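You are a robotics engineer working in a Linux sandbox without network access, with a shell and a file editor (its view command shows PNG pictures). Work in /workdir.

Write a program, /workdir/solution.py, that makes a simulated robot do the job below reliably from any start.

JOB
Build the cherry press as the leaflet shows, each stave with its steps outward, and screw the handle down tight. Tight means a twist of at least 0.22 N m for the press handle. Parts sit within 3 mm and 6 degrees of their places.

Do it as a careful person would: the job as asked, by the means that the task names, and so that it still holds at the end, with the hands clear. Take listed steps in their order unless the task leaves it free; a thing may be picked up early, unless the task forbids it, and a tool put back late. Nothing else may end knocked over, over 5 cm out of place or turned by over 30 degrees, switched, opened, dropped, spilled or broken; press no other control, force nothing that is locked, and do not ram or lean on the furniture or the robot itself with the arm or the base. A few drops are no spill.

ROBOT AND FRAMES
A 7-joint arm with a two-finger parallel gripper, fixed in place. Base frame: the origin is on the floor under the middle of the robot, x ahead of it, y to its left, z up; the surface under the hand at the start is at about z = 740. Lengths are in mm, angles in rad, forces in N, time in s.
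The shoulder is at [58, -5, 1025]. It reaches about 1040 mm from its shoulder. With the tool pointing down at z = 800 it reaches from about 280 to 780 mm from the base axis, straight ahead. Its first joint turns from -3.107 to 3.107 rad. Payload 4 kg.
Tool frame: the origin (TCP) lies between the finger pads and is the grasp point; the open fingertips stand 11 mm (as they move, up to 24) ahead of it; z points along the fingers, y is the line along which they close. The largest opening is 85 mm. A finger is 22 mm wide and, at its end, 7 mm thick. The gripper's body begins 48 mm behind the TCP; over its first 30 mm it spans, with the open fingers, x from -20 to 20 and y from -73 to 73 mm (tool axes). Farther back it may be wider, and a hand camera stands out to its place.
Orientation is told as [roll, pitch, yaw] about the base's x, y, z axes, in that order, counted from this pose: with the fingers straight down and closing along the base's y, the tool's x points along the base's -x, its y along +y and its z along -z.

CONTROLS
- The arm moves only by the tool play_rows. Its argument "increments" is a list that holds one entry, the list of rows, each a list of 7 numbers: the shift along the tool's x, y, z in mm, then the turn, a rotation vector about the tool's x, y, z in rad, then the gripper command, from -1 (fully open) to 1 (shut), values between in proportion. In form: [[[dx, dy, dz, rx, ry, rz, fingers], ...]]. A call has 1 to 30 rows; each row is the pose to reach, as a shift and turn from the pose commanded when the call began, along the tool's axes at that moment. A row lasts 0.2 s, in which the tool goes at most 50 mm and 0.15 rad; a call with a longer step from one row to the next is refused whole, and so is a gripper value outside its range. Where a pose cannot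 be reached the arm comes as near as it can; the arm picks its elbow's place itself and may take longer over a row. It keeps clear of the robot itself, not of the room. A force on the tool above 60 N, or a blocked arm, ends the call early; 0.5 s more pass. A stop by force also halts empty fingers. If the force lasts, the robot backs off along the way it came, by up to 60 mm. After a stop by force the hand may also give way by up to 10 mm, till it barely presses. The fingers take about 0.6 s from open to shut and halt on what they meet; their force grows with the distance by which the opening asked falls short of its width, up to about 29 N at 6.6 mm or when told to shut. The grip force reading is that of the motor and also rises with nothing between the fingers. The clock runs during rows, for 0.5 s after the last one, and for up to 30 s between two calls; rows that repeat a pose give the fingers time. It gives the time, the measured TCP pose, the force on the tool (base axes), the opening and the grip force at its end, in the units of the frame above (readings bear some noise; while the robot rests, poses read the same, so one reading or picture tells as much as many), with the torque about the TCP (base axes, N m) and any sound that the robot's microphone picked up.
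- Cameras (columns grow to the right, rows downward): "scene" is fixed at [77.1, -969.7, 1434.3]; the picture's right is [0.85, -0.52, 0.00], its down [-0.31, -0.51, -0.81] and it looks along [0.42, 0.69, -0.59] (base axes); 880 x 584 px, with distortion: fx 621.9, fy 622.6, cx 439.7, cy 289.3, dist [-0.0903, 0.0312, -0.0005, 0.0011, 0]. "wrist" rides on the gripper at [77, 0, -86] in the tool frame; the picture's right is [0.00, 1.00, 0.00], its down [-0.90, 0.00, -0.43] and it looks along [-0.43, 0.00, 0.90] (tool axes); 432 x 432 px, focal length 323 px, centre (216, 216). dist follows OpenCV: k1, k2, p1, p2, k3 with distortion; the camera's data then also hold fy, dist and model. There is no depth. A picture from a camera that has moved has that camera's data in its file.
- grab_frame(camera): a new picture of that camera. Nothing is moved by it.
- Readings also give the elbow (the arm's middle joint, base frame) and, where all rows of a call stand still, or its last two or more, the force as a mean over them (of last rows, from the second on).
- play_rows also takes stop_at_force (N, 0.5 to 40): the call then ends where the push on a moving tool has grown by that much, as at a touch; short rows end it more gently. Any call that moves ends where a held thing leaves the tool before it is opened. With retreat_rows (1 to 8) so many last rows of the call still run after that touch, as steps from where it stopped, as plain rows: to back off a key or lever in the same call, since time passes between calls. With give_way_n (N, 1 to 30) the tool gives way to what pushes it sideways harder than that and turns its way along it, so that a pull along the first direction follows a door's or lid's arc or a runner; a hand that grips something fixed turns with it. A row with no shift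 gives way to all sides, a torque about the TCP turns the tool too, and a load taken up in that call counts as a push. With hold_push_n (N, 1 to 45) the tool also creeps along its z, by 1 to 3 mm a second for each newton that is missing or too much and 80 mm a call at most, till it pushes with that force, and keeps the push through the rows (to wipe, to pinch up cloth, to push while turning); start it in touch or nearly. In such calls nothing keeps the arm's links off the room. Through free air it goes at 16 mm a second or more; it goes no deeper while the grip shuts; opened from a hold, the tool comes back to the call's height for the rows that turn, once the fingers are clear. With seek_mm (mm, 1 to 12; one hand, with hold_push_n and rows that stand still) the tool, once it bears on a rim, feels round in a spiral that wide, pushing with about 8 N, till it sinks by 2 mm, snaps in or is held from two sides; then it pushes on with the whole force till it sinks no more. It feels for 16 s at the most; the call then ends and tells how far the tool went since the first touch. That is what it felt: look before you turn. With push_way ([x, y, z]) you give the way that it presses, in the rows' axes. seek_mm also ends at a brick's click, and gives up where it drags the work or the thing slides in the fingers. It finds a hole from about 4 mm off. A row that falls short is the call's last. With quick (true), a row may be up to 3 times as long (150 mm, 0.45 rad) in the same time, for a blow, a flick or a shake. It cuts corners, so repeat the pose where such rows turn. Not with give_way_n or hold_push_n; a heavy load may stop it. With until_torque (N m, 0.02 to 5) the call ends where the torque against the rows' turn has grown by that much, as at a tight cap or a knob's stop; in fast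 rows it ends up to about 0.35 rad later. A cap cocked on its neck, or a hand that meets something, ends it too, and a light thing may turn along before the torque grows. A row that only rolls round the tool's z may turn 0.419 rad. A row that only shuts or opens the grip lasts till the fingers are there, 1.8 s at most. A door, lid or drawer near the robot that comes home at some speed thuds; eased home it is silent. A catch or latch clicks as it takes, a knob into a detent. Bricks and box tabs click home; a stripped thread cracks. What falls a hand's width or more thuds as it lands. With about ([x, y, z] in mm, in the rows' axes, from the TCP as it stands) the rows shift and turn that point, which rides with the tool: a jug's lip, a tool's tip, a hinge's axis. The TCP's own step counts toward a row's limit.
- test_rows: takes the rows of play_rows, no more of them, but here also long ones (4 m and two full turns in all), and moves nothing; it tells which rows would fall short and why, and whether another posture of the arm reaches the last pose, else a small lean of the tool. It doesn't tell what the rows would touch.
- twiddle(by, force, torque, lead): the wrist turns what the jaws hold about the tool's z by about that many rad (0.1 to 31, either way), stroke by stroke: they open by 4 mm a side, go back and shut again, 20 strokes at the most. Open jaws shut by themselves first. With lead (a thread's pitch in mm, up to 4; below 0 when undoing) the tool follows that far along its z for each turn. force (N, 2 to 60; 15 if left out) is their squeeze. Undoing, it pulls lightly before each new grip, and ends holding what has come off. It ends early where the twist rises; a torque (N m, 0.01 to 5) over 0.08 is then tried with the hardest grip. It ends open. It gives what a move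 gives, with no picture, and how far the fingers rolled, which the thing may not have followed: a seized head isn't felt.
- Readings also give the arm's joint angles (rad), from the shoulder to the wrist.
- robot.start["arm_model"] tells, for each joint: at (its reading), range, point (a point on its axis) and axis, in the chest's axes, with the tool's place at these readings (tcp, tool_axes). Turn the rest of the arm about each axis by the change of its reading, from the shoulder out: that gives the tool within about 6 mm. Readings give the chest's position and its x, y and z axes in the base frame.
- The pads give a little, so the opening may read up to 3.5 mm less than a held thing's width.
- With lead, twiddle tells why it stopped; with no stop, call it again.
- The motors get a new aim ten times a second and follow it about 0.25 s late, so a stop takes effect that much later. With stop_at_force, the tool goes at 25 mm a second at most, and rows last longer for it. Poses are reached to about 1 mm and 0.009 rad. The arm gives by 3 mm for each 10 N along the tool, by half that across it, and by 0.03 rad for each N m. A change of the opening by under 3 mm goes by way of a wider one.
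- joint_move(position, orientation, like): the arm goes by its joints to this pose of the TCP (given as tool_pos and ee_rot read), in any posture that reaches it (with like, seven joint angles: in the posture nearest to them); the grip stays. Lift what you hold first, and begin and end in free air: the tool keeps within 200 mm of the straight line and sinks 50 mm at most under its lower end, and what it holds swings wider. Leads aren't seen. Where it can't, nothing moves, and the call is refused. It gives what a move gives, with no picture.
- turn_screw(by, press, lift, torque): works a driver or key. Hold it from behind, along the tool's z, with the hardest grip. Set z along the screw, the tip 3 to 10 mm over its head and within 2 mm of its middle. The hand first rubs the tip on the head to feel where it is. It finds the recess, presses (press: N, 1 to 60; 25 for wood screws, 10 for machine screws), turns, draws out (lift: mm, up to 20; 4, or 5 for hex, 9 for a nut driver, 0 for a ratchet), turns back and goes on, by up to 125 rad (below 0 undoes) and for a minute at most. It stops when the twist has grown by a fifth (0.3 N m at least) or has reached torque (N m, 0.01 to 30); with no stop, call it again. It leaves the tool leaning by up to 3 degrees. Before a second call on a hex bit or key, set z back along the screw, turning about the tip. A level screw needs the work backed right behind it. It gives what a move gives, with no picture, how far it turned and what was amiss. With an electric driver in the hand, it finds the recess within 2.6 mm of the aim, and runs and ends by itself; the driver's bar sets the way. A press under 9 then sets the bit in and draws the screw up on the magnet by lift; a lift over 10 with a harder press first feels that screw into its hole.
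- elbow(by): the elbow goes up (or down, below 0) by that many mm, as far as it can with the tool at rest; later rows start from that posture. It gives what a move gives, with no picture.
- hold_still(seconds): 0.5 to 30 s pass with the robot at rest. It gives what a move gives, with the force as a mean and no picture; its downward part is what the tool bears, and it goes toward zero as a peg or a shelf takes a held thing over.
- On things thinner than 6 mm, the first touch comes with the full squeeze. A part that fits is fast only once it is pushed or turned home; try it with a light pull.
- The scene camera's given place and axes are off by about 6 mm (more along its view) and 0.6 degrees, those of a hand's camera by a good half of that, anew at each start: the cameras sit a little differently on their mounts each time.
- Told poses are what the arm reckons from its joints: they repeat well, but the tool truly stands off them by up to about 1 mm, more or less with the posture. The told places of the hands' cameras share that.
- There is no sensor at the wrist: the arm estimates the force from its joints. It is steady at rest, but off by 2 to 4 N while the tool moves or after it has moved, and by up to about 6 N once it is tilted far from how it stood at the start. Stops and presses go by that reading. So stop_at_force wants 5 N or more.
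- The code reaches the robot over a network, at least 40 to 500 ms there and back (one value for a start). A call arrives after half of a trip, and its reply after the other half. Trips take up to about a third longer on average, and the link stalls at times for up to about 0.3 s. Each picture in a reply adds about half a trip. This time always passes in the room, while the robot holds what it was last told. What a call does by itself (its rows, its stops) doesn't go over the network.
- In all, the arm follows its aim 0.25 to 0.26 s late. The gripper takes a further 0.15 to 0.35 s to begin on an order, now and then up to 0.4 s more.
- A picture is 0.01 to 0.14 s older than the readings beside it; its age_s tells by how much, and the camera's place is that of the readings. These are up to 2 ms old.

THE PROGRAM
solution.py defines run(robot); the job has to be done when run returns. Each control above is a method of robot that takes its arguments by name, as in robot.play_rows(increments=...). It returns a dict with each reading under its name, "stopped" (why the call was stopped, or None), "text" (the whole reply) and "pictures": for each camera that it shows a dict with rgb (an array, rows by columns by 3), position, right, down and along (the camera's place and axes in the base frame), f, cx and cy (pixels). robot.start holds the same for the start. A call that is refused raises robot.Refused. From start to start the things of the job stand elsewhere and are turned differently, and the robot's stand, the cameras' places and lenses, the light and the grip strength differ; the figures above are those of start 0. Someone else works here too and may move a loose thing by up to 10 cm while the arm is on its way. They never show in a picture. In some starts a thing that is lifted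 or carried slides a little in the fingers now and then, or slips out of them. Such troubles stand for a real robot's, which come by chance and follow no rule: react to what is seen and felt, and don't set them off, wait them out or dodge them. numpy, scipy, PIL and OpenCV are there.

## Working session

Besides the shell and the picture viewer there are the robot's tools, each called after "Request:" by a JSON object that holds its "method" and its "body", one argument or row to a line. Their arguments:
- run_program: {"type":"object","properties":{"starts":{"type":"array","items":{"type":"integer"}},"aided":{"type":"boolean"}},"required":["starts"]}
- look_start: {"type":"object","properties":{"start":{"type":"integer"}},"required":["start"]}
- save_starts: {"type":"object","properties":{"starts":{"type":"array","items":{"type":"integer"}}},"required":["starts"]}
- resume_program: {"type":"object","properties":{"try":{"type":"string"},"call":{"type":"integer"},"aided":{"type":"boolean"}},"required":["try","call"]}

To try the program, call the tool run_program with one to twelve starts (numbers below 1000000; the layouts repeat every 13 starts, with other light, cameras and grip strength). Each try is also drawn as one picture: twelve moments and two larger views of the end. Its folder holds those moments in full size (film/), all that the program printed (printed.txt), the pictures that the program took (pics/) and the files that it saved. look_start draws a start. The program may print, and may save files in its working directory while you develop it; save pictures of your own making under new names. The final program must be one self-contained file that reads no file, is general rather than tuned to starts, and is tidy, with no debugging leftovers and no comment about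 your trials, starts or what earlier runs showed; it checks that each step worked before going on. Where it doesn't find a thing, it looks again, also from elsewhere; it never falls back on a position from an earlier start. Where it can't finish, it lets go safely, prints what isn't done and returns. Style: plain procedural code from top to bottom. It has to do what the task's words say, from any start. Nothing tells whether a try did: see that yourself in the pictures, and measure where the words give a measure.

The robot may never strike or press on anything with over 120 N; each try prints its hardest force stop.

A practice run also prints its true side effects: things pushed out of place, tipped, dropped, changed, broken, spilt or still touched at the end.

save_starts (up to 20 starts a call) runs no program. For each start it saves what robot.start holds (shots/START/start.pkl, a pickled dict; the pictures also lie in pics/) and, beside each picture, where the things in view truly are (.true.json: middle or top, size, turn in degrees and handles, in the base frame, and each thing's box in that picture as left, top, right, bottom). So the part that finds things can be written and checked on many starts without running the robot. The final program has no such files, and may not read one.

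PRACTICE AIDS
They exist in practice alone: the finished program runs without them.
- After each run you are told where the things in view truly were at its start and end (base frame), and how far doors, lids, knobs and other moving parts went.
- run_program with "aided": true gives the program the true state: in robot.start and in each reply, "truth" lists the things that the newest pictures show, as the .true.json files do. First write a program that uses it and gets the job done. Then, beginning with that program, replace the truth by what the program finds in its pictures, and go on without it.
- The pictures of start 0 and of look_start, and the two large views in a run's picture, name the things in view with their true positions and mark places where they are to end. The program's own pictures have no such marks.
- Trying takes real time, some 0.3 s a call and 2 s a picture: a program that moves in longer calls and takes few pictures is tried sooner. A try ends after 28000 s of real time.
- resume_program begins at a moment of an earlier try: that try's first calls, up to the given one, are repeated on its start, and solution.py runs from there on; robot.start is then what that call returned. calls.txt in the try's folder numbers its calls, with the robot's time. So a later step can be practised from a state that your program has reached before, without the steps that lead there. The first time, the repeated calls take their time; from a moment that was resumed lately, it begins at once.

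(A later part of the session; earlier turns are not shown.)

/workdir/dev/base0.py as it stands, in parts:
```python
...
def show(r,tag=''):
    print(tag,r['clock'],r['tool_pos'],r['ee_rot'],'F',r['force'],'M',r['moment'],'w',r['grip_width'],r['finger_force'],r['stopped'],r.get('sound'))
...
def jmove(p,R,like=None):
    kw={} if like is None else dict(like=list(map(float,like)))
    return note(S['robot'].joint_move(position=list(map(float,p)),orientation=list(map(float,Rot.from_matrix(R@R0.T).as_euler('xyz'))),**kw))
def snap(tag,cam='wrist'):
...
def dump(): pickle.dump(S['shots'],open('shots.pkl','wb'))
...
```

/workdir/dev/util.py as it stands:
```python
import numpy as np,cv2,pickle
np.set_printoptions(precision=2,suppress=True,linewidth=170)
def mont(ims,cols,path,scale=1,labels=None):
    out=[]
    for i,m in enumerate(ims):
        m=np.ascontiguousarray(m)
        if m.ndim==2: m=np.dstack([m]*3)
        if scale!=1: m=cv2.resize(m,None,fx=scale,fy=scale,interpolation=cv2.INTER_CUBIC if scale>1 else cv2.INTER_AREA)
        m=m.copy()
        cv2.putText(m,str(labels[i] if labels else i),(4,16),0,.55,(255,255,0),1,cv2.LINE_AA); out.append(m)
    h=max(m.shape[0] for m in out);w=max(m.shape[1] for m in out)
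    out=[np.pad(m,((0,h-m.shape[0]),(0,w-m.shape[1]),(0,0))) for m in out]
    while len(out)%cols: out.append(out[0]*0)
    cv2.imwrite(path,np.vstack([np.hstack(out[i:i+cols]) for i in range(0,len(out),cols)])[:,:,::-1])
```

View /workdir/v/a.png

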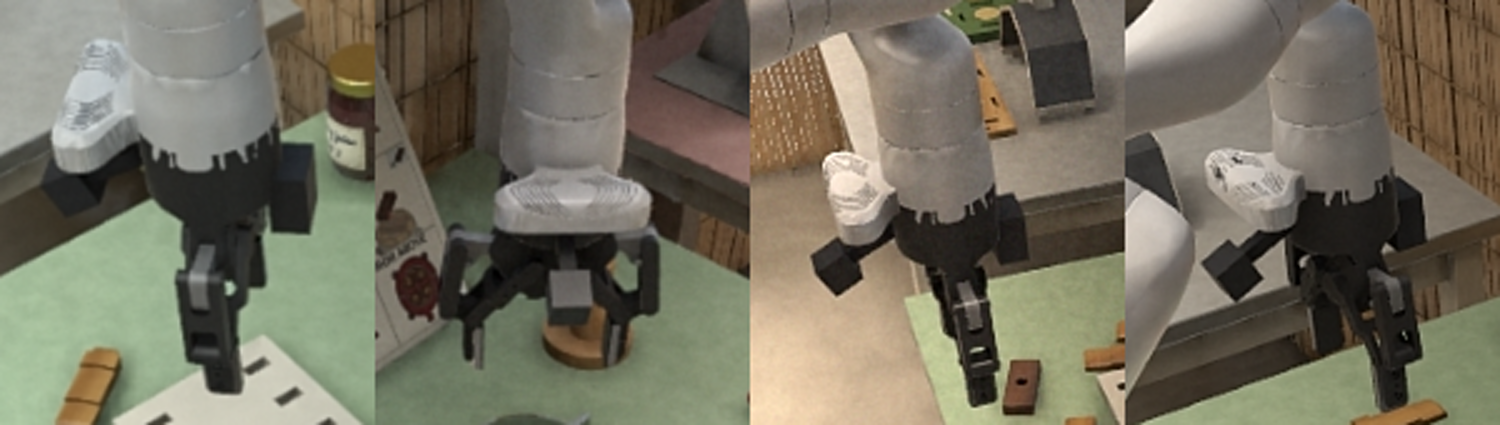

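```bash
cd /workdir; mkdir -p src; cat > src/10_geometry.py <<'EOF'
"""Builds the cherry press as its leaflet shows and screws the handle down tight.

Every part is found by fitting a solid model of it to the edges in the hand camera's pictures.
Grasps and paths are searched for with a model of the arm and hand. A stave is picked up by its
width, stood in the rack, taken again by its top and pushed into the pan. Parts that lie badly are
first laid down at a better place. Poses are 4 x 4 matrices, lengths mm, angles rad.
"""
import functools
import itertools

import cv2
import numpy as np
from scipy import ndimage
from scipy.spatial import ConvexHull, cKDTree
from scipy.spatial.transform import Rotation

PI = np.pi
DEG = PI / 180
TABLE = 740.0

S = {}  # what is known of the robot and the table right now


# ---------------------------------------------------------------- poses

def shift(x=0.0, y=0.0, z=0.0):
    T = np.eye(4)
    T[:3, 3] = x, y, z
    return T


def turn(x=0.0, y=0.0, z=0.0):
    """The pose that turns by this rotation vector."""
    T = np.eye(4)
    T[:3, :3] = cv2.Rodrigues(np.array([x, y, z], float))[0]
    return T


def frame(x, y, z, origin=(0, 0, 0)):
    T = np.eye(4)
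    T[:3] = np.array([x, y, z, origin], float).T
    return T


def inverse(T):
    M = np.eye(4)
    M[:3, :3] = T[:3, :3].T
    M[:3, 3] = -T[:3, 3] @ T[:3, :3]
    return M


def apply(T, points):
    return np.asarray(points) @ T[:3, :3].T + T[:3, 3]


def length(v):
    return np.linalg.norm(v, axis=-1)


def unit(v):
    return np.asarray(v) / np.maximum(length(v), 1e-9)[..., None]


def wrap(angle):
    return (angle + PI) % (2 * PI) - PI


def rotation_vector(T):
    return Rotation.from_matrix(T[:3, :3]).as_rotvec()


def heading(v):
    return np.arctan2(v[1], v[0])


def tilt_of(T):
    return np.arccos(np.clip(T[2, 2], -1, 1))


def difference(A, B):
    """Distance and angle between two poses."""
    cosine = (np.sum(A[:3, :3] * B[:3, :3]) - 1) / 2
    return length(A[:3, 3] - B[:3, 3]), np.arccos(np.clip(cosine, -1, 1))


def between(A, B, count):
    """So many even steps from A to B, without A."""
    D = inverse(A) @ B
    w = rotation_vector(D)
    return [A @ shift(*D[:3, 3] * k / count) @ turn(*w * k / count) for k in range(1, count + 1)]


def about(point, T):
    """The turn T, taken about a point."""
    return shift(*point) @ T @ shift(*-np.asarray(point))

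EOF
cat > src/20_models.py <<'EOF'

# ---------------------------------------------------------------- solid models

GREEN, OAK, WALNUT, RED = (130, 150, 118), (152, 106, 60), (88, 58, 48), (128, 40, 38)
PALE, BLACK, STEEL, BRASS = (172, 165, 155), (45, 46, 44), (135, 138, 135), (175, 140, 50)


def box(x0, x1, y0, y1, z0, z1):
    return np.array(list(itertools.product((x0, x1), (y0, y1), (z0, z1))), float)


def lathe(profile, sides=32):
    """Corners of a round body with this (radius, height) outline."""
    a = np.arange(sides) * 2 * PI / sides
    return np.vstack([np.c_[r * np.cos(a), r * np.sin(a), np.full(sides, z)] for r, z in profile])


def cylinder(radius, z0, z1, sides=32):
    return lathe([(radius, z0), (radius, z1)], sides)


def piece(colour, solid, *holes):
    return colour, [solid, *holes]


#SHAPES


def convex(points):
    """Planes of a convex body, and its edges with the normals of the faces on both sides."""
    hull = ConvexHull(points)
    planes, face = np.unique(hull.equations.round(5) + 0.0, axis=0, return_inverse=True)
    edges = []
    for i, (corners, neighbours) in enumerate(zip(hull.simplices, hull.neighbors)):
        for k, j in enumerate(neighbours):
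            if face[i] < face[j]:
                edges.append([points[corners[k - 1]], points[corners[k - 2]],
                              planes[face[i], :3], planes[face[j], :3]])
    return planes, np.array(edges)


def build(pieces, spacing=2.5):
    """A model: convex bodies with convex holes, and points along all of their edges."""
    planes, solids, holes, colours, edges, corners = [], [], [], [], [], []
    for colour, bodies in pieces:
        solids.append(len(planes))
        colours.append(colour)
        corners.append(bodies[0])
        for k, body in enumerate(bodies):
            faces, lines = convex(body)
            if k:
                holes.append((solids[-1], len(planes)))
                faces[:, 3] -= 0.02
                lines = lines[np.sum(lines[:, 2] * lines[:, 3], 1) < 0.92]
                lines[:, 3] = -lines[:, 2]
            planes.append(faces)
            edges.extend(lines)
    marks = []
    for a, b, left, right in edges:
        count = max(1, round(length(b - a) / spacing))
        marks += [[*a + (b - a) * (k + 0.5) / count, *(b - a) / count, *left, *right] for k in range(count)]
    marks, every = np.array(marks), np.vstack(corners)
    middle = (every.min(0) + every.max(0)) / 2
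    return dict(planes=np.vstack(planes).astype(np.float32), first=np.cumsum([0] + [len(p) for p in planes[:-1]]),
                solids=np.array(solids), holes=holes, colours=np.array(colours, float), corners=corners,
                marks=marks[:, :3], along=marks[:, 3:6], left=marks[:, 6:9], right=marks[:, 9:],
                hull=every[ConvexHull(every).vertices], middle=middle, radius=length(every - middle).max())


@functools.cache
def model_of(kind):
    return build(SHAPES[kind](), 4.0 if kind in ("pan", "rack") else 2.5)


@functools.cache
def hand_model(opening):
    return build(finger_shape(opening), 50.0)


def thing(kind, pose):
    return dict(kind=kind, pose=pose, model=model_of(kind))


def middle_of(item):
    return apply(item["pose"], item["model"]["middle"])


def cast(item, origin, rays):
    """For rays from one origin: the multiple of each at which it meets the thing, the normal and the colour there."""
    model, T = item["model"], item["pose"]
    normals = model["planes"][:, :3]
    slope = normals @ (rays @ T[:3, :3]).astype(np.float32).T
    slope[np.abs(slope) < 1e-7] = 1e-7
    at = (-(normals @ apply(inverse(T), origin) + model["planes"][:, 3])).astype(np.float32)[:, None] / slope
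    falling = slope < 0
    enter = np.array([part.max(0) for part in np.split(np.where(falling, at, -np.inf), model["first"][1:])])
    leave = np.array([part.min(0) for part in np.split(np.where(falling, np.inf, at), model["first"][1:])])
    for solid, hole in model["holes"]:
        inside = (enter[hole] <= enter[solid]) & (enter[solid] < leave[hole])
        enter[solid, inside] = leave[hole, inside]
    enter = np.where((enter < leave) & (enter > 0), enter, np.inf)[model["solids"]]
    reach = enter.min(0)
    face = (at == reach).argmax(0)
    facing = -np.sign(slope[face, np.arange(len(rays))])
    return reach, (normals[face] * facing[:, None]) @ T[:3, :3].T, model["colours"][enter.argmin(0)]


def distance_to(model, points):
    """Distance of points from a model's surface, below zero inside; too small off its corners."""
    heights = model["planes"][:, :3] @ np.asarray(points, np.float32).T + model["planes"][:, 3:]
    body = np.array([part.max(0) for part in np.split(heights, model["first"][1:])])
    for solid, hole in model["holes"]:
        body[solid] = np.maximum(body[solid], -body[hole])
    return body[model["solids"]].min(0)

EOF
cat > dev/shapes_p.py <<'EOF'
P=dict(sw=17,t1=18,t2=14,t3=10,t4=7,z0=10,z1=31,z2=78,z3=101,z4=107,rin=47,tw=12,ty0=2,ty1=13,tc=2,tcy=2,tz=3,
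 pR=94,pRb=90,pr=89,prb=88,pz0=40,pzf=48,pzr=66,sr=55,sox=15.5,soy=8.5,six=12.5,siy=5.5,sz=58,spr=6,sptip=4,spz=208,spc=204,
 spw=14,spi=11,spl=122,spz0=44,spz1=66,spzf=49,fr=104,frad=12,fz=5,lw=7,lr0=72,
 rx=85,ry=106,rz=16,rsx=55,rp=50,rhx=12.7,rhy=5.7,rd=5,
 wR=66.5,wr=62.5,wl=91,nR=62.5,nr=58.5,nl=87,lt=3,hz=16,lz0=0,lz1=16,
 dR=45,dz=16,mR=18,mz=100,mb=7,bx=42,by=18,bz=16,bb=7,cR=16,cz=12,cb=7,hR=15,hh=32,hb=6.5,az=22,ar=4.5,bl=57,br=7.5)
def stave_section(thickness, z):
    x = np.linspace(-P['sw'], P['sw'], 7)
    front = np.sqrt((P['rin'] + thickness) ** 2 - x ** 2) - P['rin']
    return np.c_[np.r_[x, x[0], x[-1]], np.r_[front, 0, 0], np.full(9, z)]
def stave_shape():
    g=P.get
    tenon = np.vstack([box(-g('tw'), g('tw'), g('ty0'), g('ty1'), g('tz'), g('z0')), box(-g('tw')+g('tc'), g('tw')-g('tc'), g('ty0')+g('tcy'), g('ty1')-g('tcy'), 0, 5)])
    levels = [[(g('t1'), g('z0')), (g('t1'), g('z1'))], [(g('t2'), g('z1')), (g('t2'), g('z2'))], [(g('t3'), g('z2')), (g('t3'), g('z3')), (g('t4'), g('z4'))]]
    return [piece(OAK, tenon)] + [piece(OAK, np.vstack([stave_section(*s) for s in level])) for level in levels]
def pan_shape():
    g=P.get
    gutter=box(-g('spi'),g('spi'),-g('spl'),-80,g('spzf'),g('spz1')+1)
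    pieces = [piece(RED, lathe([(g('pRb'),g('pz0')),(g('pR'),g('pzr'))], 48), lathe([(g('prb'),g('pzf')),(g('pr'),g('pzr'))], 48),gutter),
              piece(RED, box(-g('spw'),g('spw'),-g('spl'),-86,g('spz0'),g('spz1')),gutter),
              piece(STEEL, lathe([(g('spr'), g('pzf')), (g('spr'), g('spc')), (g('sptip'), g('spz'))], 20))]
    for k in range(8):
        T = turn(z=k * PI / 4) @ shift(y=g('sr'))
        pieces.append(piece(RED, apply(T, box(-g('sox'),g('sox'),-g('soy'),g('soy'),g('pzf'),g('sz'))), apply(T, box(-g('six'),g('six'),-g('siy'),g('siy'),g('pzf'),g('sz')))))
    for k in (1, 3, 5, 7):
        T = turn(z=k * PI / 4); w=g('lw')
        pieces.append(piece(BLACK, apply(T @ shift(y=g('fr')), cylinder(g('frad'), 0, g('fz'), 16))))
        pieces.append(piece(RED, apply(T, np.vstack([box(-w,w,g('fr')-7,g('fr')+7,4,5),box(-w,w,g('lr0')-7,g('lr0')+7,41,42)]))))
    return pieces
def rack_shape():
    g=P.get
    slots = [box(-g('rhx'),g('rhx'),-g('rhy'),g('rhy'),g('rd'),g('rz')) + (x*g('rsx'), y*g('rp'), 0) for x in (-1,1) for y in (-1.5,-.5,.5,1.5)]
    return [piece(PALE, box(-g('rx'),g('rx'),-g('ry'),g('ry'),0,g('rz')), *slots)]
def hoop_shape(colour, R, r, l):
    g=P.get
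    return [piece(colour, cylinder(R, 0, g('hz'), 64), cylinder(r, 0, g('hz'), 64))]+[piece(colour, box(s*(R-1),s*l,-g('lt'),g('lt'),g('lz0'),g('lz1'))) for s in (-1,1)]
def plunger_shape():
    g=P.get
    return [piece(OAK, cylinder(g('dR'),0,g('dz'),48),cylinder(g('mb'),0,g('dz'),20)),piece(OAK,cylinder(g('mR'),g('dz'),g('mz')),cylinder(g('mb'),g('dz'),g('mz'),20))]
def block_shape():
    g=P.get
    return [piece(WALNUT, box(-g('bx'),g('bx'),-g('by'),g('by'),0,g('bz')),cylinder(g('bb'),0,g('bz'),20))]
def collar_shape():
    g=P.get
    return [piece(BRASS, cylinder(g('cR'),0,g('cz')),cylinder(g('cb'),0,g('cz'),20))]
def handle_shape():
    g=P.get
    bar=shift(z=g('az'))@turn(y=PI/2)
    ball=lathe([(g('br')*np.sin(a),g('br')*np.cos(a)) for a in np.linspace(.2,PI-.2,9)],18)
    return [piece(RED,cylinder(g('hR'),0,g('hh')),cylinder(g('hb'),0,g('hh'),20))]+[piece(RED,apply(bar,cylinder(g('ar'),s*14,s*52,18))) for s in (-1,1)]+[piece(RED,ball+(s*g('bl'),0,g('az'))) for s in (-1,1)]
def finger_shape(opening):
    half = opening / 2
    knuckle = -77.5 + np.sqrt(57.5 ** 2 - (half - 5.5) ** 2)
    parts = [box(-12, 12, half - 0.7, half + 8.5, knuckle + 5, knuckle + 45.5),
             np.vstack([box(-9, 9, half + 5, half + 11, knuckle, knuckle + 30), box(-15, 15, half + 2, half + 32, knuckle - 12, knuckle+2)]),
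             np.vstack([box(-21, 21, half, half + 32, knuckle - 8, knuckle + 7), box(-21, 21, 0, 70, -90, -66)])]
    return [piece(BLACK, part * (1, side, 1)) for part in parts for side in (-1, 1)]
SHAPES={'stave':stave_shape,'pan':pan_shape,'rack':rack_shape,'wide hoop':lambda:hoop_shape(BLACK,P['wR'],P['wr'],P['wl']),'narrow hoop':lambda:hoop_shape(STEEL,P['nR'],P['nr'],P['nl']),
 'plunger':plunger_shape,'block':block_shape,'collar':collar_shape,'handle':handle_shape}
EOF
cat > src/30_fitting.py <<'EOF'

# ---------------------------------------------------------------- fitting models to pictures

TOLD_MOUNT = frame((0, 1, 0), (-0.9026, 0, -0.4305), (-0.4305, 0, 0.9026), (76.6, 0, -86.1))
OPPONENT = np.array([[0.33, 0.33, 0.33], [1, -1, 0], [0.3, 0.3, -0.6]], np.float32)


def make_view(picture, opening=None):
    """A picture, its colours balanced on the table top. With an opening, it is the hand camera's."""
    rgb = picture["rgb"].astype(np.float32)
    few = rgb[::4, ::4].reshape(-1, 3)
    green = few[(few[:, 1] > 1.04 * few[:, 0]) & (few[:, 1] > 1.06 * few[:, 2]) & (few[:, 1] > 60)]
    key = "scene gain" if opening is None else "hand gain"
    if len(green) > 400:
        S[key] = np.array(GREEN, np.float32) / np.median(green, axis=0)
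    rgb *= S.get(key, 1)
    camera = frame(picture["right"], picture["down"], picture["along"], picture["position"])
    camera[:3, :3] = Rotation.from_matrix(camera[:3, :3]).as_matrix()
    return dict(rgb=rgb, tones=cv2.GaussianBlur(rgb @ OPPONENT.T, (0, 0), 0.6), opening=opening,
                pose=camera if opening is None else camera @ inverse(TOLD_MOUNT), dist=picture.get("dist"),
                focal=np.array([picture["f"], picture.get("fy", picture["f"])]),
                centre=np.array([picture["cx"], picture["cy"]]) - 0.5)


def camera_of(view):
    return view["pose"] if view["opening"] is None else view["pose"] @ S["mount"]


def project(view, points):
    """Pixels of points, and whether they are in the picture."""
    local = apply(inverse(camera_of(view)), points)
    xy = local[..., :2] / np.maximum(local[..., 2:], 1.0)
    square = np.sum(xy ** 2, -1, keepdims=True)
    if view["dist"] is not None:
        k1, k2, p1, p2, k3 = view["dist"]
        radial = 1 + square * (k1 + square * (k2 + square * k3))
        xy = xy * (radial + 2 * (xy @ [p2, p1])[..., None]) + square * [p2, p1]
    pixels = xy * view["focal"] + view["centre"]
    size = np.array(view["rgb"].shape[1::-1])
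    return pixels, (local[..., 2] > 20) & (square[..., 0] < 2) & np.all((pixels > 2) & (pixels < size - 3), -1)


def sample(image, pixels):
    """An image's values at a two-dimensional array of pixels."""
    return cv2.remap(image, np.clip(pixels, -9, 2000).astype(np.float32), None, cv2.INTER_LINEAR,
                     borderMode=cv2.BORDER_REPLICATE)


def fingers_in(view):
    if view["opening"] is None:
        return []
    return [dict(kind="hand", pose=view["pose"], model=hand_model(round(view["opening"])))]


def trace(items, origin, rays):
    """What rays meet first: how far along, which of the things (-1 for none), and the colour to be expected."""
    reach, owner = np.full(len(rays), np.inf), np.full(len(rays), -1)
    colour = np.tile(np.array(GREEN) * 0.85, (len(rays), 1))
    ways = unit(rays)
    for k, item in enumerate(items):
        toward = middle_of(item) - origin
        near = np.flatnonzero(toward @ toward - (ways @ toward) ** 2 < item["model"]["radius"] ** 2)
        if len(near):
            at, normal, paint = cast(item, origin, rays[near])
            closer = at < reach[near]
            near = near[closer]
            reach[near], owner[near] = at[closer], k
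            colour[near] = paint[closer] * np.clip(0.45 + 0.55 * normal[closer, 2:], 0.25, 1)
    return reach, owner, colour


def visible_edges(item, view, others):
    """The edge points of a thing that should show in a view, with the change of tone across each."""
    model, T, camera = item["model"], item["pose"], camera_of(view)
    eye = camera[:3, 3]
    sight = apply(inverse(T), eye) - model["marks"]
    left, right = np.sum(sight * model["left"], 1) > 0, np.sum(sight * model["right"], 1) > 0
    sharp = np.sum(model["left"] * model["right"], 1) < 0.92
    points = apply(T, model["marks"])
    index = np.flatnonzero(((left != right) | (sharp & left)) & project(view, points)[1])
    if len(index) < 4:
        return None
    rays = points[index] - eye
    depth = rays @ camera[:3, 2]
    aside = unit(np.cross(rays, model["along"][index] @ T[:3, :3].T)) * (depth / view["focal"][0])[:, None]
    items = [item] + [other for other in others if other is not item] + fingers_in(view)
    reach, owner, colour = (np.split(a, 3) for a in trace(items, eye, np.vstack([rays, rays + aside, rays - aside])))
    change = (colour[1] - colour[2]) @ OPPONENT.T
    keep = (reach[0] > 1 - 0.8 / depth) & (length(change) > 9) & ((owner[1] == 0) | (owner[2] == 0))
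    for k in (1, 2):
        keep &= (owner[k] == 0) | (reach[k] > 1 - 1.5 / depth)
    if keep.sum() < 4:
        return None
    return dict(index=index[keep], change=change[keep], outline=(owner[1] != owner[2])[keep])


def match_edges(item, view, edges, span):
    """Looks across each edge point, so many pixels far, for the like edge in the picture."""
    model, T = item["model"], item["pose"]
    points = apply(T, model["marks"][edges["index"]])
    pixels = project(view, points)[0]
    along = project(view, points + model["along"][edges["index"]] @ T[:3, :3].T)[0] - pixels
    tangent = unit(along)
    normal = np.c_[-tangent[:, 1], tangent[:, 0]]
    step = 0.5 if span < 5 else 1.0
    offsets = np.arange(-np.ceil(span / step) - 2, np.ceil(span / step) + 3) * step
    line = pixels[:, None] + offsets[:, None] * normal[:, None]
    tones = sum(sample(view["tones"], line + k * tangent[:, None]) for k in (-1.3, 0, 1.3)) / 3
    slope = (tones[:, 2:] - tones[:, :-2]) / (2 * step) * (140 / (tones[:, 1:-1, :1] + 40))
    if item["kind"] in SHINY:
        strength = length(slope)
    else:
        strength = np.maximum(np.einsum("nkc,nc->nk", slope, unit(edges["change"])), 0.15 * length(slope))
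    before, here, after = strength[:, :-2], strength[:, 1:-1], strength[:, 2:]
    offsets = offsets[2:-2]
    merit = np.where((here >= before) & (here > after), here * np.exp(-0.7 * (offsets / span) ** 2), 0)
    best = np.arange(len(points)), merit.argmax(1)
    bend = np.minimum(before[best] + after[best] - 2 * here[best], -1e-6)
    miss = offsets[best[1]] + step * np.clip(0.5 * (before[best] - after[best]) / bend, -0.5, 0.5)
    wanted = np.clip(0.12 * length(edges["change"]), 3, 7)
    found = np.clip((here[best] - 1.2) / wanted, 0, 1) * (merit[best] > 0)
    weight = np.minimum(length(along), 6) / 4 * np.clip(length(edges["change"]) / 35, 0, 1)
    return dict(points=points, pixels=pixels, normal=normal, miss=miss, found=found, weight=weight)


def edge_equations(item, view, match, span):
    """Weighted linear equations for a small move of the thing (base axes) and of the camera (its own axes)."""
    camera = camera_of(view)
    local = apply(inverse(camera), match["points"])
    pull = match["normal"] * view["focal"] / local[:, 2:]
    pull = np.c_[pull, -np.sum(pull * local[:, :2], 1) / local[:, 2]]
    world = pull @ camera[:3, :3].T
    rows = np.c_[world, np.cross(match["points"] - middle_of(item), world), -pull, -np.cross(local, pull)]
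    scale = max(0.5, span / 3)
    weight = match["weight"] * match["found"] / (1 + (match["miss"] / scale) ** 2) ** 2 / scale ** 2
    return rows.T @ (rows * weight[:, None]), rows.T @ (weight * match["miss"])


def leeway(shifts, turns, axes=None):
    """How firmly a pose is believed: from the likely errors along and about some axes (else the base's)."""
    R = np.kron(np.eye(2), np.eye(3) if axes is None else axes[:3, :3])
    return R @ np.diag(1 / np.r_[shifts, turns] ** 2) @ R.T


FLAT = leeway((30, 30, 0.05), (1e-4, 1e-4, 0.5))
FREE = leeway((15, 15, 8), (0.2, 0.2, 0.3))


def fit(items, views, spans, firmness=FLAT, others=(), calibrate=False):
    """Moves things (and, to calibrate, the hand camera's mount) until their edges lie on those in the views."""
    size = 6 * len(items) + 6
    prior = np.kron(np.eye(len(items) + 1), firmness)
    prior[-6:, -6:] = leeway((4, 4, 4), (0.01, 0.01, 0.01)) * (1 if calibrate else 1e12)
    moved = np.zeros(size)
    scene = list(items) + [other for other in others if all(other is not item for item in items)]
    for span in spans:
        pairs = [(k, view, visible_edges(item, view, scene)) for k, item in enumerate(items) for view in views]
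        for _ in range(3):
            A, b = prior.copy(), -prior @ moved
            for k, view, edges in pairs:
                if edges is not None:
                    square, side = edge_equations(items[k], view, match_edges(items[k], view, edges, span), span)
                    own = np.r_[6 * k:6 * k + 6, size - 6:size]
                    A[np.ix_(own, own)] += square
                    b[own] += side
            change = np.linalg.solve(A, b)
            moved += change
            for item, step in zip(items, change.reshape(-1, 6)):
                item["pose"] = shift(*step[:3]) @ about(middle_of(item), turn(*step[3:])) @ item["pose"]
            if calibrate:
                S["mount"] = S["mount"] @ shift(*change[-6:-3]) @ turn(*change[-3:])


def support(item, views, others=()):
    """How much of a thing's edges is found in the views just where it should be, and how much should show."""
    seen = due = 0.0
    for view in views:
        edges = visible_edges(item, view, others)
        if edges is not None:
            match = match_edges(item, view, edges, 2.5)
            seen += np.sum(match["weight"] * match["found"] * np.exp(-(match["miss"] / 1.5) ** 2))
            due += match["weight"].sum()
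    return seen, due

EOF
cat > dev/lib0.py <<'EOF'
exec(open('/workdir/dev/util.py').read())
exec(open('/workdir/src/10_geometry.py').read())
exec(open('/workdir/src/20_models.py').read())
exec(open('/workdir/dev/shapes_p.py').read())
exec(open('/workdir/src/30_fitting.py').read())
SHINY=('narrow hoop','collar')
S['mount']=TOLD_MOUNT.copy()
exec(open('/workdir/dev/draw.py').read())
EOF
cat > dev/draw.py <<'EOF'
def draw(view,items,others=(),sc=3,crop=True,span=2.5,size=None):
    ms=[]
    for it in items:
        e=visible_edges(it,view,list(items)+[o for o in others if all(o is not i for i in items)])
        if e is not None: ms.append(match_edges(it,view,e,span))
    im=np.clip(view['rgb']*1.2,0,255).astype(np.uint8);o=np.zeros(2,int)
    if ms and crop:
        p=np.vstack([m['pixels'] for m in ms]);o=np.maximum(p.min(0)-12,0).astype(int);e=(p.max(0)+12).astype(int);im=im[o[1]:e[1],o[0]:e[0]]
    if size: sc=size/max(im.shape[:2])
    im=cv2.resize(im,None,fx=sc,fy=sc,interpolation=cv2.INTER_CUBIC)
    for m in ms:
        for p,d,f in zip(m['pixels'],m['miss'],m['found']):
            q=((p-o+.5)*sc-.5)*16
            cv2.circle(im,(int(q[0]),int(q[1])),14,(0,255,255) if f>.5 and abs(d)<1 else (255,0,255),-1,cv2.LINE_AA,4)
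    return im
EOF
cat > dev/cal.py <<'EOF'
exec(open('/workdir/dev/lib0.py').read())
import time,json,os
if os.path.exists('dev/P.json'): P.update(json.load(open('dev/P.json')))
s=pickle.load(open('runs/003_start0/shots.pkl','rb'))
V=[make_view(x['pic'],85) for x in s]
def flat(k,x,y,a): return thing(k,shift(x,y,740)@turn(z=a*DEG))
def lying(x,y,a): return thing('stave',shift(x,y,749)@turn(z=a*DEG)@turn(x=PI/2)@shift(0,-9,-53.5))
pan=flat('pan',578,-176.3,87);rack=flat('rack',652,65,2)
W=[pan,rack,flat('wide hoop',433,-476,70),flat('narrow hoop',645,-380,-90),flat('plunger',724,-582,0),flat('block',492,317,-156),flat('collar',411,-260,0),flat('handle',553,-671,128),lying(423,-117,-93),lying(665,247,-113),lying(485,33,13),lying(771,-98,105)]
EOF
python3 -c "
exec(open('dev/cal.py').read())
t=time.time()
U=V[:4]+V[16:]
fit(W,U,(12,8,5,3),calibrate=True);print(time.time()-t)
D=inverse(TOLD_MOUNT)@S['mount'];print(D[:3,3],rotation_vector(D)/DEG)
for w in W: print(w['kind'],middle_of(w),heading(w['pose'][:,0])/DEG,np.array(support(w,U,W)))
pickle.dump((S['mount'],[w['pose'] for w in W]),open('dev/cal.pkl','wb'))
mont([draw(V[i],[W[k]],W,size=520) for i,k in ((0,0),(32,1),(22,2),(19,4),(21,7),(37,9))],3,'v/a.png')
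"
```

```text
2.2560064792633057
[-1.04  0.25 -1.59] [ 0.07 -0.07 -0.08]
pan [ 591.97 -176.31  843.85] 86.89900028161809 [2346.02 4163.96]
rack [652.58  67.32 748.23] 2.59021124084535 [1678.31 2635.58]
wide hoop [ 433.29 -475.47  748.02] 70.42953883328538 [ 677.06 1119.51]
narrow hoop [ 644.7  -379.59  748.12] -89.91513554773228 [1589.99 2120.76]
plunger [ 722.43 -581.19  790.03] 3.7753175528923393 [525.98 745.64]
block [491.19 317.17 747.94] -155.60026540192746 [666.52 837.38]
collar [ 409.24 -259.23  746.  ] 6.888883392947373 [182.95 353.29]
handle [ 552.71 -670.01  756.  ] 128.08719914175296 [163.06 242.1 ]
stave [ 422.77 -116.62  749.01] -92.56891435042857 [ 879.32 1082.19]
stave [664.54 247.73 748.99] -112.94785961927617 [ 801.18 1001.67]
stave [484.25  33.85 749.02] 13.408104392830824 [731.71 981.31]
stave [771.47 -97.98 749.  ] 105.51060972514175 [360.82 408.61]
```

View /workdir/v/a.png

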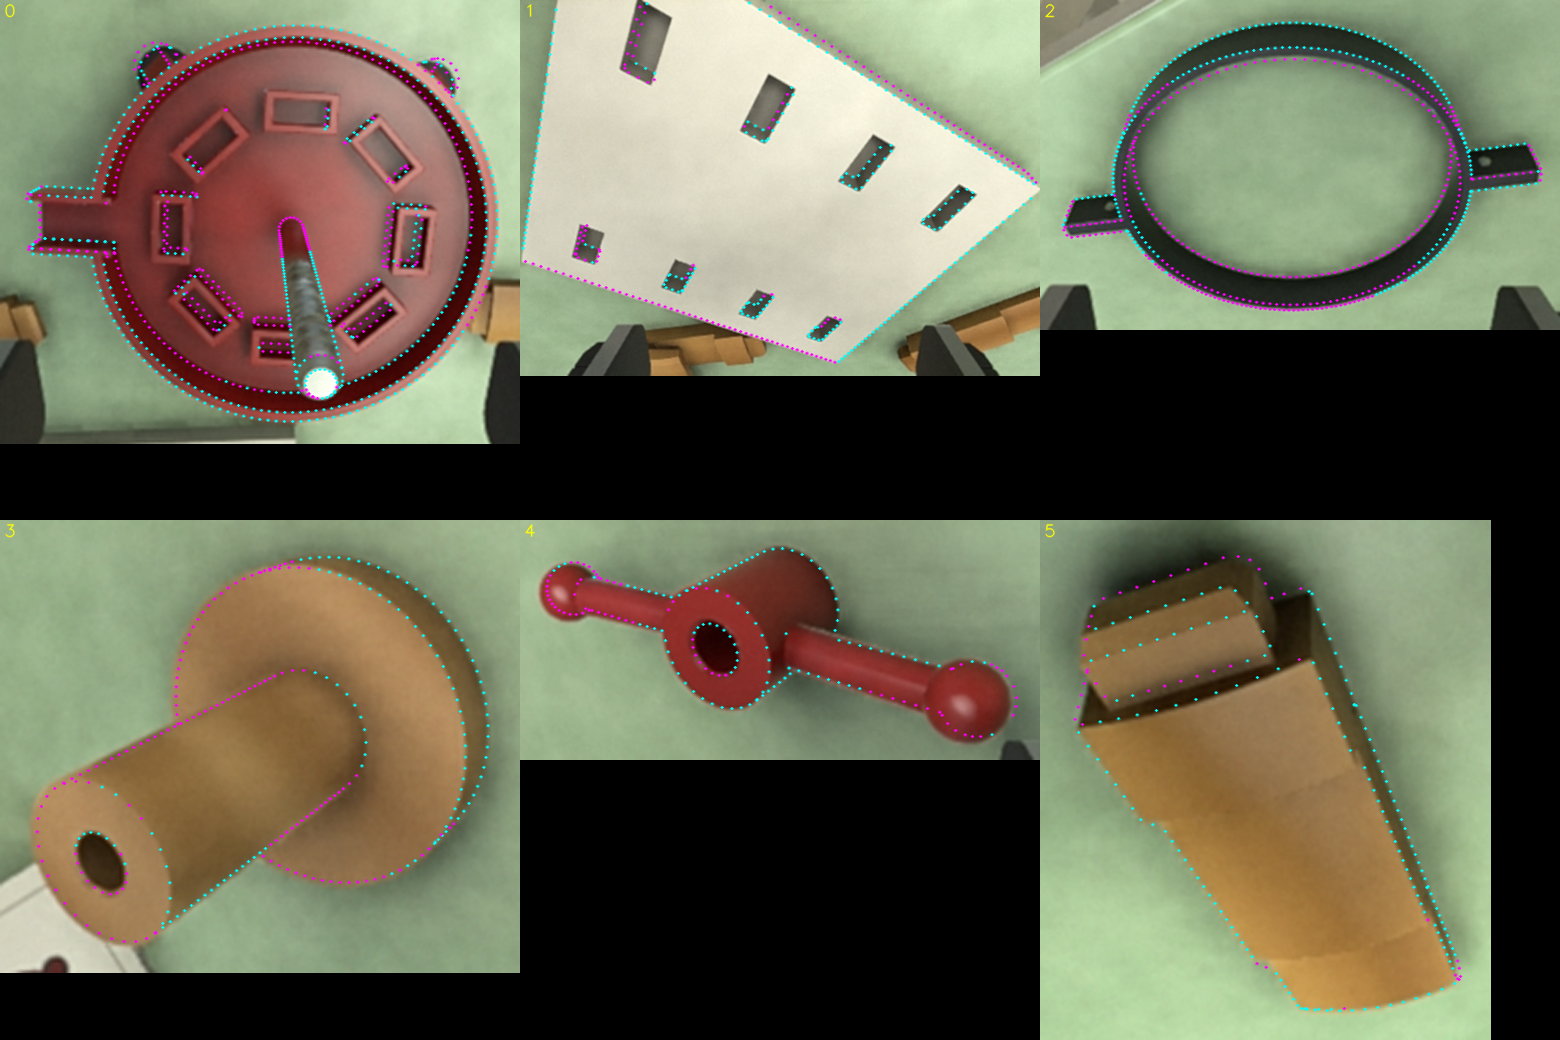

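```bash
cd /workdir; sed -i "s/pieces.append(piece(RED, apply(T, box(-g('sox')/pieces.append(piece((165,70,65), apply(T, box(-g('sox')/" dev/shapes_p.py
cat > dev/shapefit.py <<'EOF'
def lerp_index(kind):
    pieces=SHAPES[kind]();spacing=4.0 if kind in('pan','rack') else 2.5;out=[];o=0
    for c,bodies in pieces:
        for k,body in enumerate(bodies):
            f,lines=convex(body)
            if k: lines=lines[np.sum(lines[:,2]*lines[:,3],1)<0.92]
            for a,b,_,_ in lines:
                i=length(body-a).argmin()+o;j=length(body-b).argmin()+o;n=max(1,round(length(b-a)/spacing))
                out+=[(i,j,(q+.5)/n) for q in range(n)]
            o+=len(body)
    out=np.array(out);return out[:,0].astype(int),out[:,1].astype(int),out[:,2:]
def verts(kind): return np.vstack([b for c,bs in SHAPES[kind]() for b in bs])
def shapefit(sets,span,fixed=(),perview=.3):
    """sets: list of dict(mount,W,V)"""
    names=[n for n in P if n not in fixed];D={}
    for kind in {w['kind'] for st in sets for w in st['W']}:
        i,j,f=lerp_index(kind);v0=verts(kind);D[kind]=[]
        for a,n in enumerate(names):
            P[n]+=.01;dv=(verts(kind)-v0)/.01;P[n]-=.01
            if abs(dv).max()>1e-6: D[kind].append((a,dv[i]*(1-f)+dv[j]*f))
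    N=len(names)+3+sum(6+6*len(st['W'])+6*len(st['V']) for st in sets)
    A=np.zeros((N,N));b=np.zeros(N);n0=len(names);A[:n0,:n0]=np.eye(n0)/2**2;A[n0:n0+3,n0:n0+3]=np.eye(3)*(1 if FITF else 1e12);o=n0+3
    for st in sets:
        S['mount']=st['mount'];st['o']=o;A[o:o+6,o:o+6]+=leeway((4,4,4),(.01,.01,.01));ov=o+6+6*len(st['W'])
        for q,v in enumerate(st['V']):
            sl=slice(ov+6*q,ov+6*q+6);Q=leeway([perview]*3,[perview*.002]*3)/.3**2*.3;A[sl,sl]+=Q;b[sl]-=Q@v.setdefault('off',np.zeros(6))
        for k,w in enumerate(st['W']):
            ow=o+6+6*k;A[ow:ow+6,ow:ow+6]+=w.get('firm',leeway((30,30,.002),(1e-5,1e-5,.5)))
            for q,v in enumerate(st['V']):
                if 'only' in w and q not in w['only']: continue
                if length(camera_of(v)[:3,3]-middle_of(w))>400: continue
                e=visible_edges(w,v,[x for x in st['W'] if 'only' not in x or q in x['only']])
                if e is None: continue
                m=match_edges(w,v,e,span);cam=camera_of(v);local=apply(inverse(cam),m['points'])
                pull=m['normal']*v['focal']/local[:,2:];pull=np.c_[pull,-np.sum(pull*local[:,:2],1)/local[:,2]];world=pull@cam[:3,:3].T
                rows=np.c_[world,np.cross(m['points']-middle_of(w),world),-pull,-np.cross(local,pull),-pull,-np.cross(local,pull),np.sum(m['normal']*local[:,:2],1)/local[:,2],m['normal']]
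                own=list(range(ow,ow+6))+list(range(o,o+6))+list(range(ov+6*q,ov+6*q+6))+[n0,n0+1,n0+2];wl=world@w['pose'][:3,:3]
                for a,d in D[w['kind']]: rows=np.c_[rows,np.sum(wl*d[e['index']],1)];own.append(a)
                sc=max(.5,span/3);wt=m['weight']*m['found']/(1+(m['miss']/sc)**2)**2/sc**2
                A[np.ix_(own,own)]+=rows.T@(rows*wt[:,None]);b[own]+=rows.T@(wt*m['miss'])
        o=ov+6*len(st['V'])
    x=np.linalg.solve(A,b)
    for n,d in zip(names,x): P[n]+=float(d)
    model_of.cache_clear()
    for st in sets:
        o=st['o'];st['mount']=st['mount']@shift(*x[o:o+3])@turn(*x[o+3:o+6]);ov=o+6+6*len(st['W'])
        for k,w in enumerate(st['W']):
            d=x[o+6+6*k:o+12+6*k];w['pose']=shift(*d[:3])@about(middle_of(w),turn(*d[3:]))@w['pose'];w['model']=model_of(w['kind'])
        for q,v in enumerate(st['V']):
            d=x[ov+6*q:ov+6*q+6];v['off']+=d;v['pose']=v['pose']@st['mount']@shift(*d[:3])@turn(*d[3:])@inverse(st['mount']);v['focal']=v['focal']+x[n0];v['centre']=v['centre']+x[n0+1:n0+3]
FITF=False
EOF
python3 -c "
exec(open('dev/cal.py').read());exec(open('dev/shapefit.py').read())
m,ps=pickle.load(open('dev/cal.pkl','rb'))
P.update(sr=57,ty0=3,ty1=14,fr=100,tc=2,tcy=2)
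model_of.cache_clear()
for w,p in zip(W,ps): w['pose']=p;w['model']=model_of(w['kind'])
U=V[:4]+V[16:]
st=dict(mount=m,W=W,V=U)
for sp in (6,6,5,5,4,4,3,3,3,2,2,2): shapefit([st],sp,fixed=('z4','spz','lz0'))
print(' '.join('%s=%.2f'%x for x in P.items()))
S['mount']=st['mount']
D=inverse(TOLD_MOUNT)@S['mount'];print(D[:3,3],rotation_vector(D)/DEG)
for w in W: print(w['kind'],middle_of(w),heading(w['pose'][:,0])/DEG,np.array(support(w,U,W)))
print(np.std([v['off'] for v in U],0)*[1,1,1,1e3,1e3,1e3])
json.dump(P,open('dev/P.json','w'))
mont([draw(V[i],[W[k]],W,size=520) for i,k in ((0,0),(32,1),(22,2),(19,4),(26,0),(37,9))],3,'v/a.png')
FITF=True
for sp in (2,2,2): shapefit([st],sp,fixed=('z4','spz','lz0'))
print(U[0]['focal'],U[0]['centre'])
"
```

```text
sw=17.11 t1=17.37 t2=13.48 t3=9.50 t4=6.89 z0=11.05 z1=31.12 z2=76.13 z3=102.62 z4=107.00 rin=45.21 tw=12.19 ty0=3.64 ty1=13.46 tc=2.03 tcy=1.81 tz=2.98 pR=94.01 pRb=89.24 pr=89.04 prb=85.61 pz0=40.82 pzf=51.23 pzr=65.52 sr=56.87 sox=16.24 soy=8.80 six=12.50 siy=5.58 sz=60.95 spr=5.84 sptip=4.39 spz=208.00 spc=204.85 spw=14.12 spi=10.64 spl=121.00 spz0=45.05 spz1=63.45 spzf=49.13 fr=97.98 frad=14.55 fz=4.85 lw=7.66 lr0=77.88 rx=85.17 ry=105.05 rz=17.09 rsx=55.04 rp=50.03 rhx=12.71 rhy=5.73 rd=4.98 wR=66.36 wr=63.49 wl=90.33 nR=62.73 nr=59.06 nl=86.37 lt=3.35 hz=15.14 lz0=0.00 lz1=14.49 dR=46.14 dz=15.41 mR=18.92 mz=99.34 mb=6.38 bx=41.80 by=17.87 bz=15.18 bb=6.94 cR=17.15 cz=11.49 cb=7.52 hR=14.94 hh=31.27 hb=6.15 az=23.81 ar=4.76 bl=55.69 br=7.91
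[-0.88 -0.08 -1.31] [ 0.04 -0.13 -0.1 ]
pan [ 591.55 -176.3   843.85] 86.90586611128344 [4254.81 5148.92]
rack [652.62  66.56 748.78] 2.5885257411222176 [2161.97 2625.1 ]
wide hoop [ 433.12 -475.43  747.59] 70.41499284835837 [ 966.38 1120.42]
narrow hoop [ 644.91 -379.63  747.69] -89.99395436624862 [1730.33 2132.94]
plunger [ 723.88 -581.56  789.7 ] 3.338131462061205 [672.98 754.08]
block [491.11 317.29 747.53] -155.6521381983721 [767.13 834.28]
collar [ 410.5  -259.22  745.75] -93.0118186916647 [321.27 370.67]
handle [ 552.21 -670.45  755.78] 128.3414629923285 [197.39 244.21]
stave [ 422.83 -116.6   748.7 ] -92.50806170011174 [1024.56 1097.92]
stave [664.74 247.68 748.68] -112.9856300703957 [ 949.29 1020.67]
stave [484.38  33.8  748.71] 13.29492406526814 [872.96 995.86]
stave [770.98 -98.06 748.68] 105.42247675407725 [375.99 404.83]
[0.1  0.13 0.14 0.15 0.13 0.08]
[322.38 322.38] [215.43 215.52]
```

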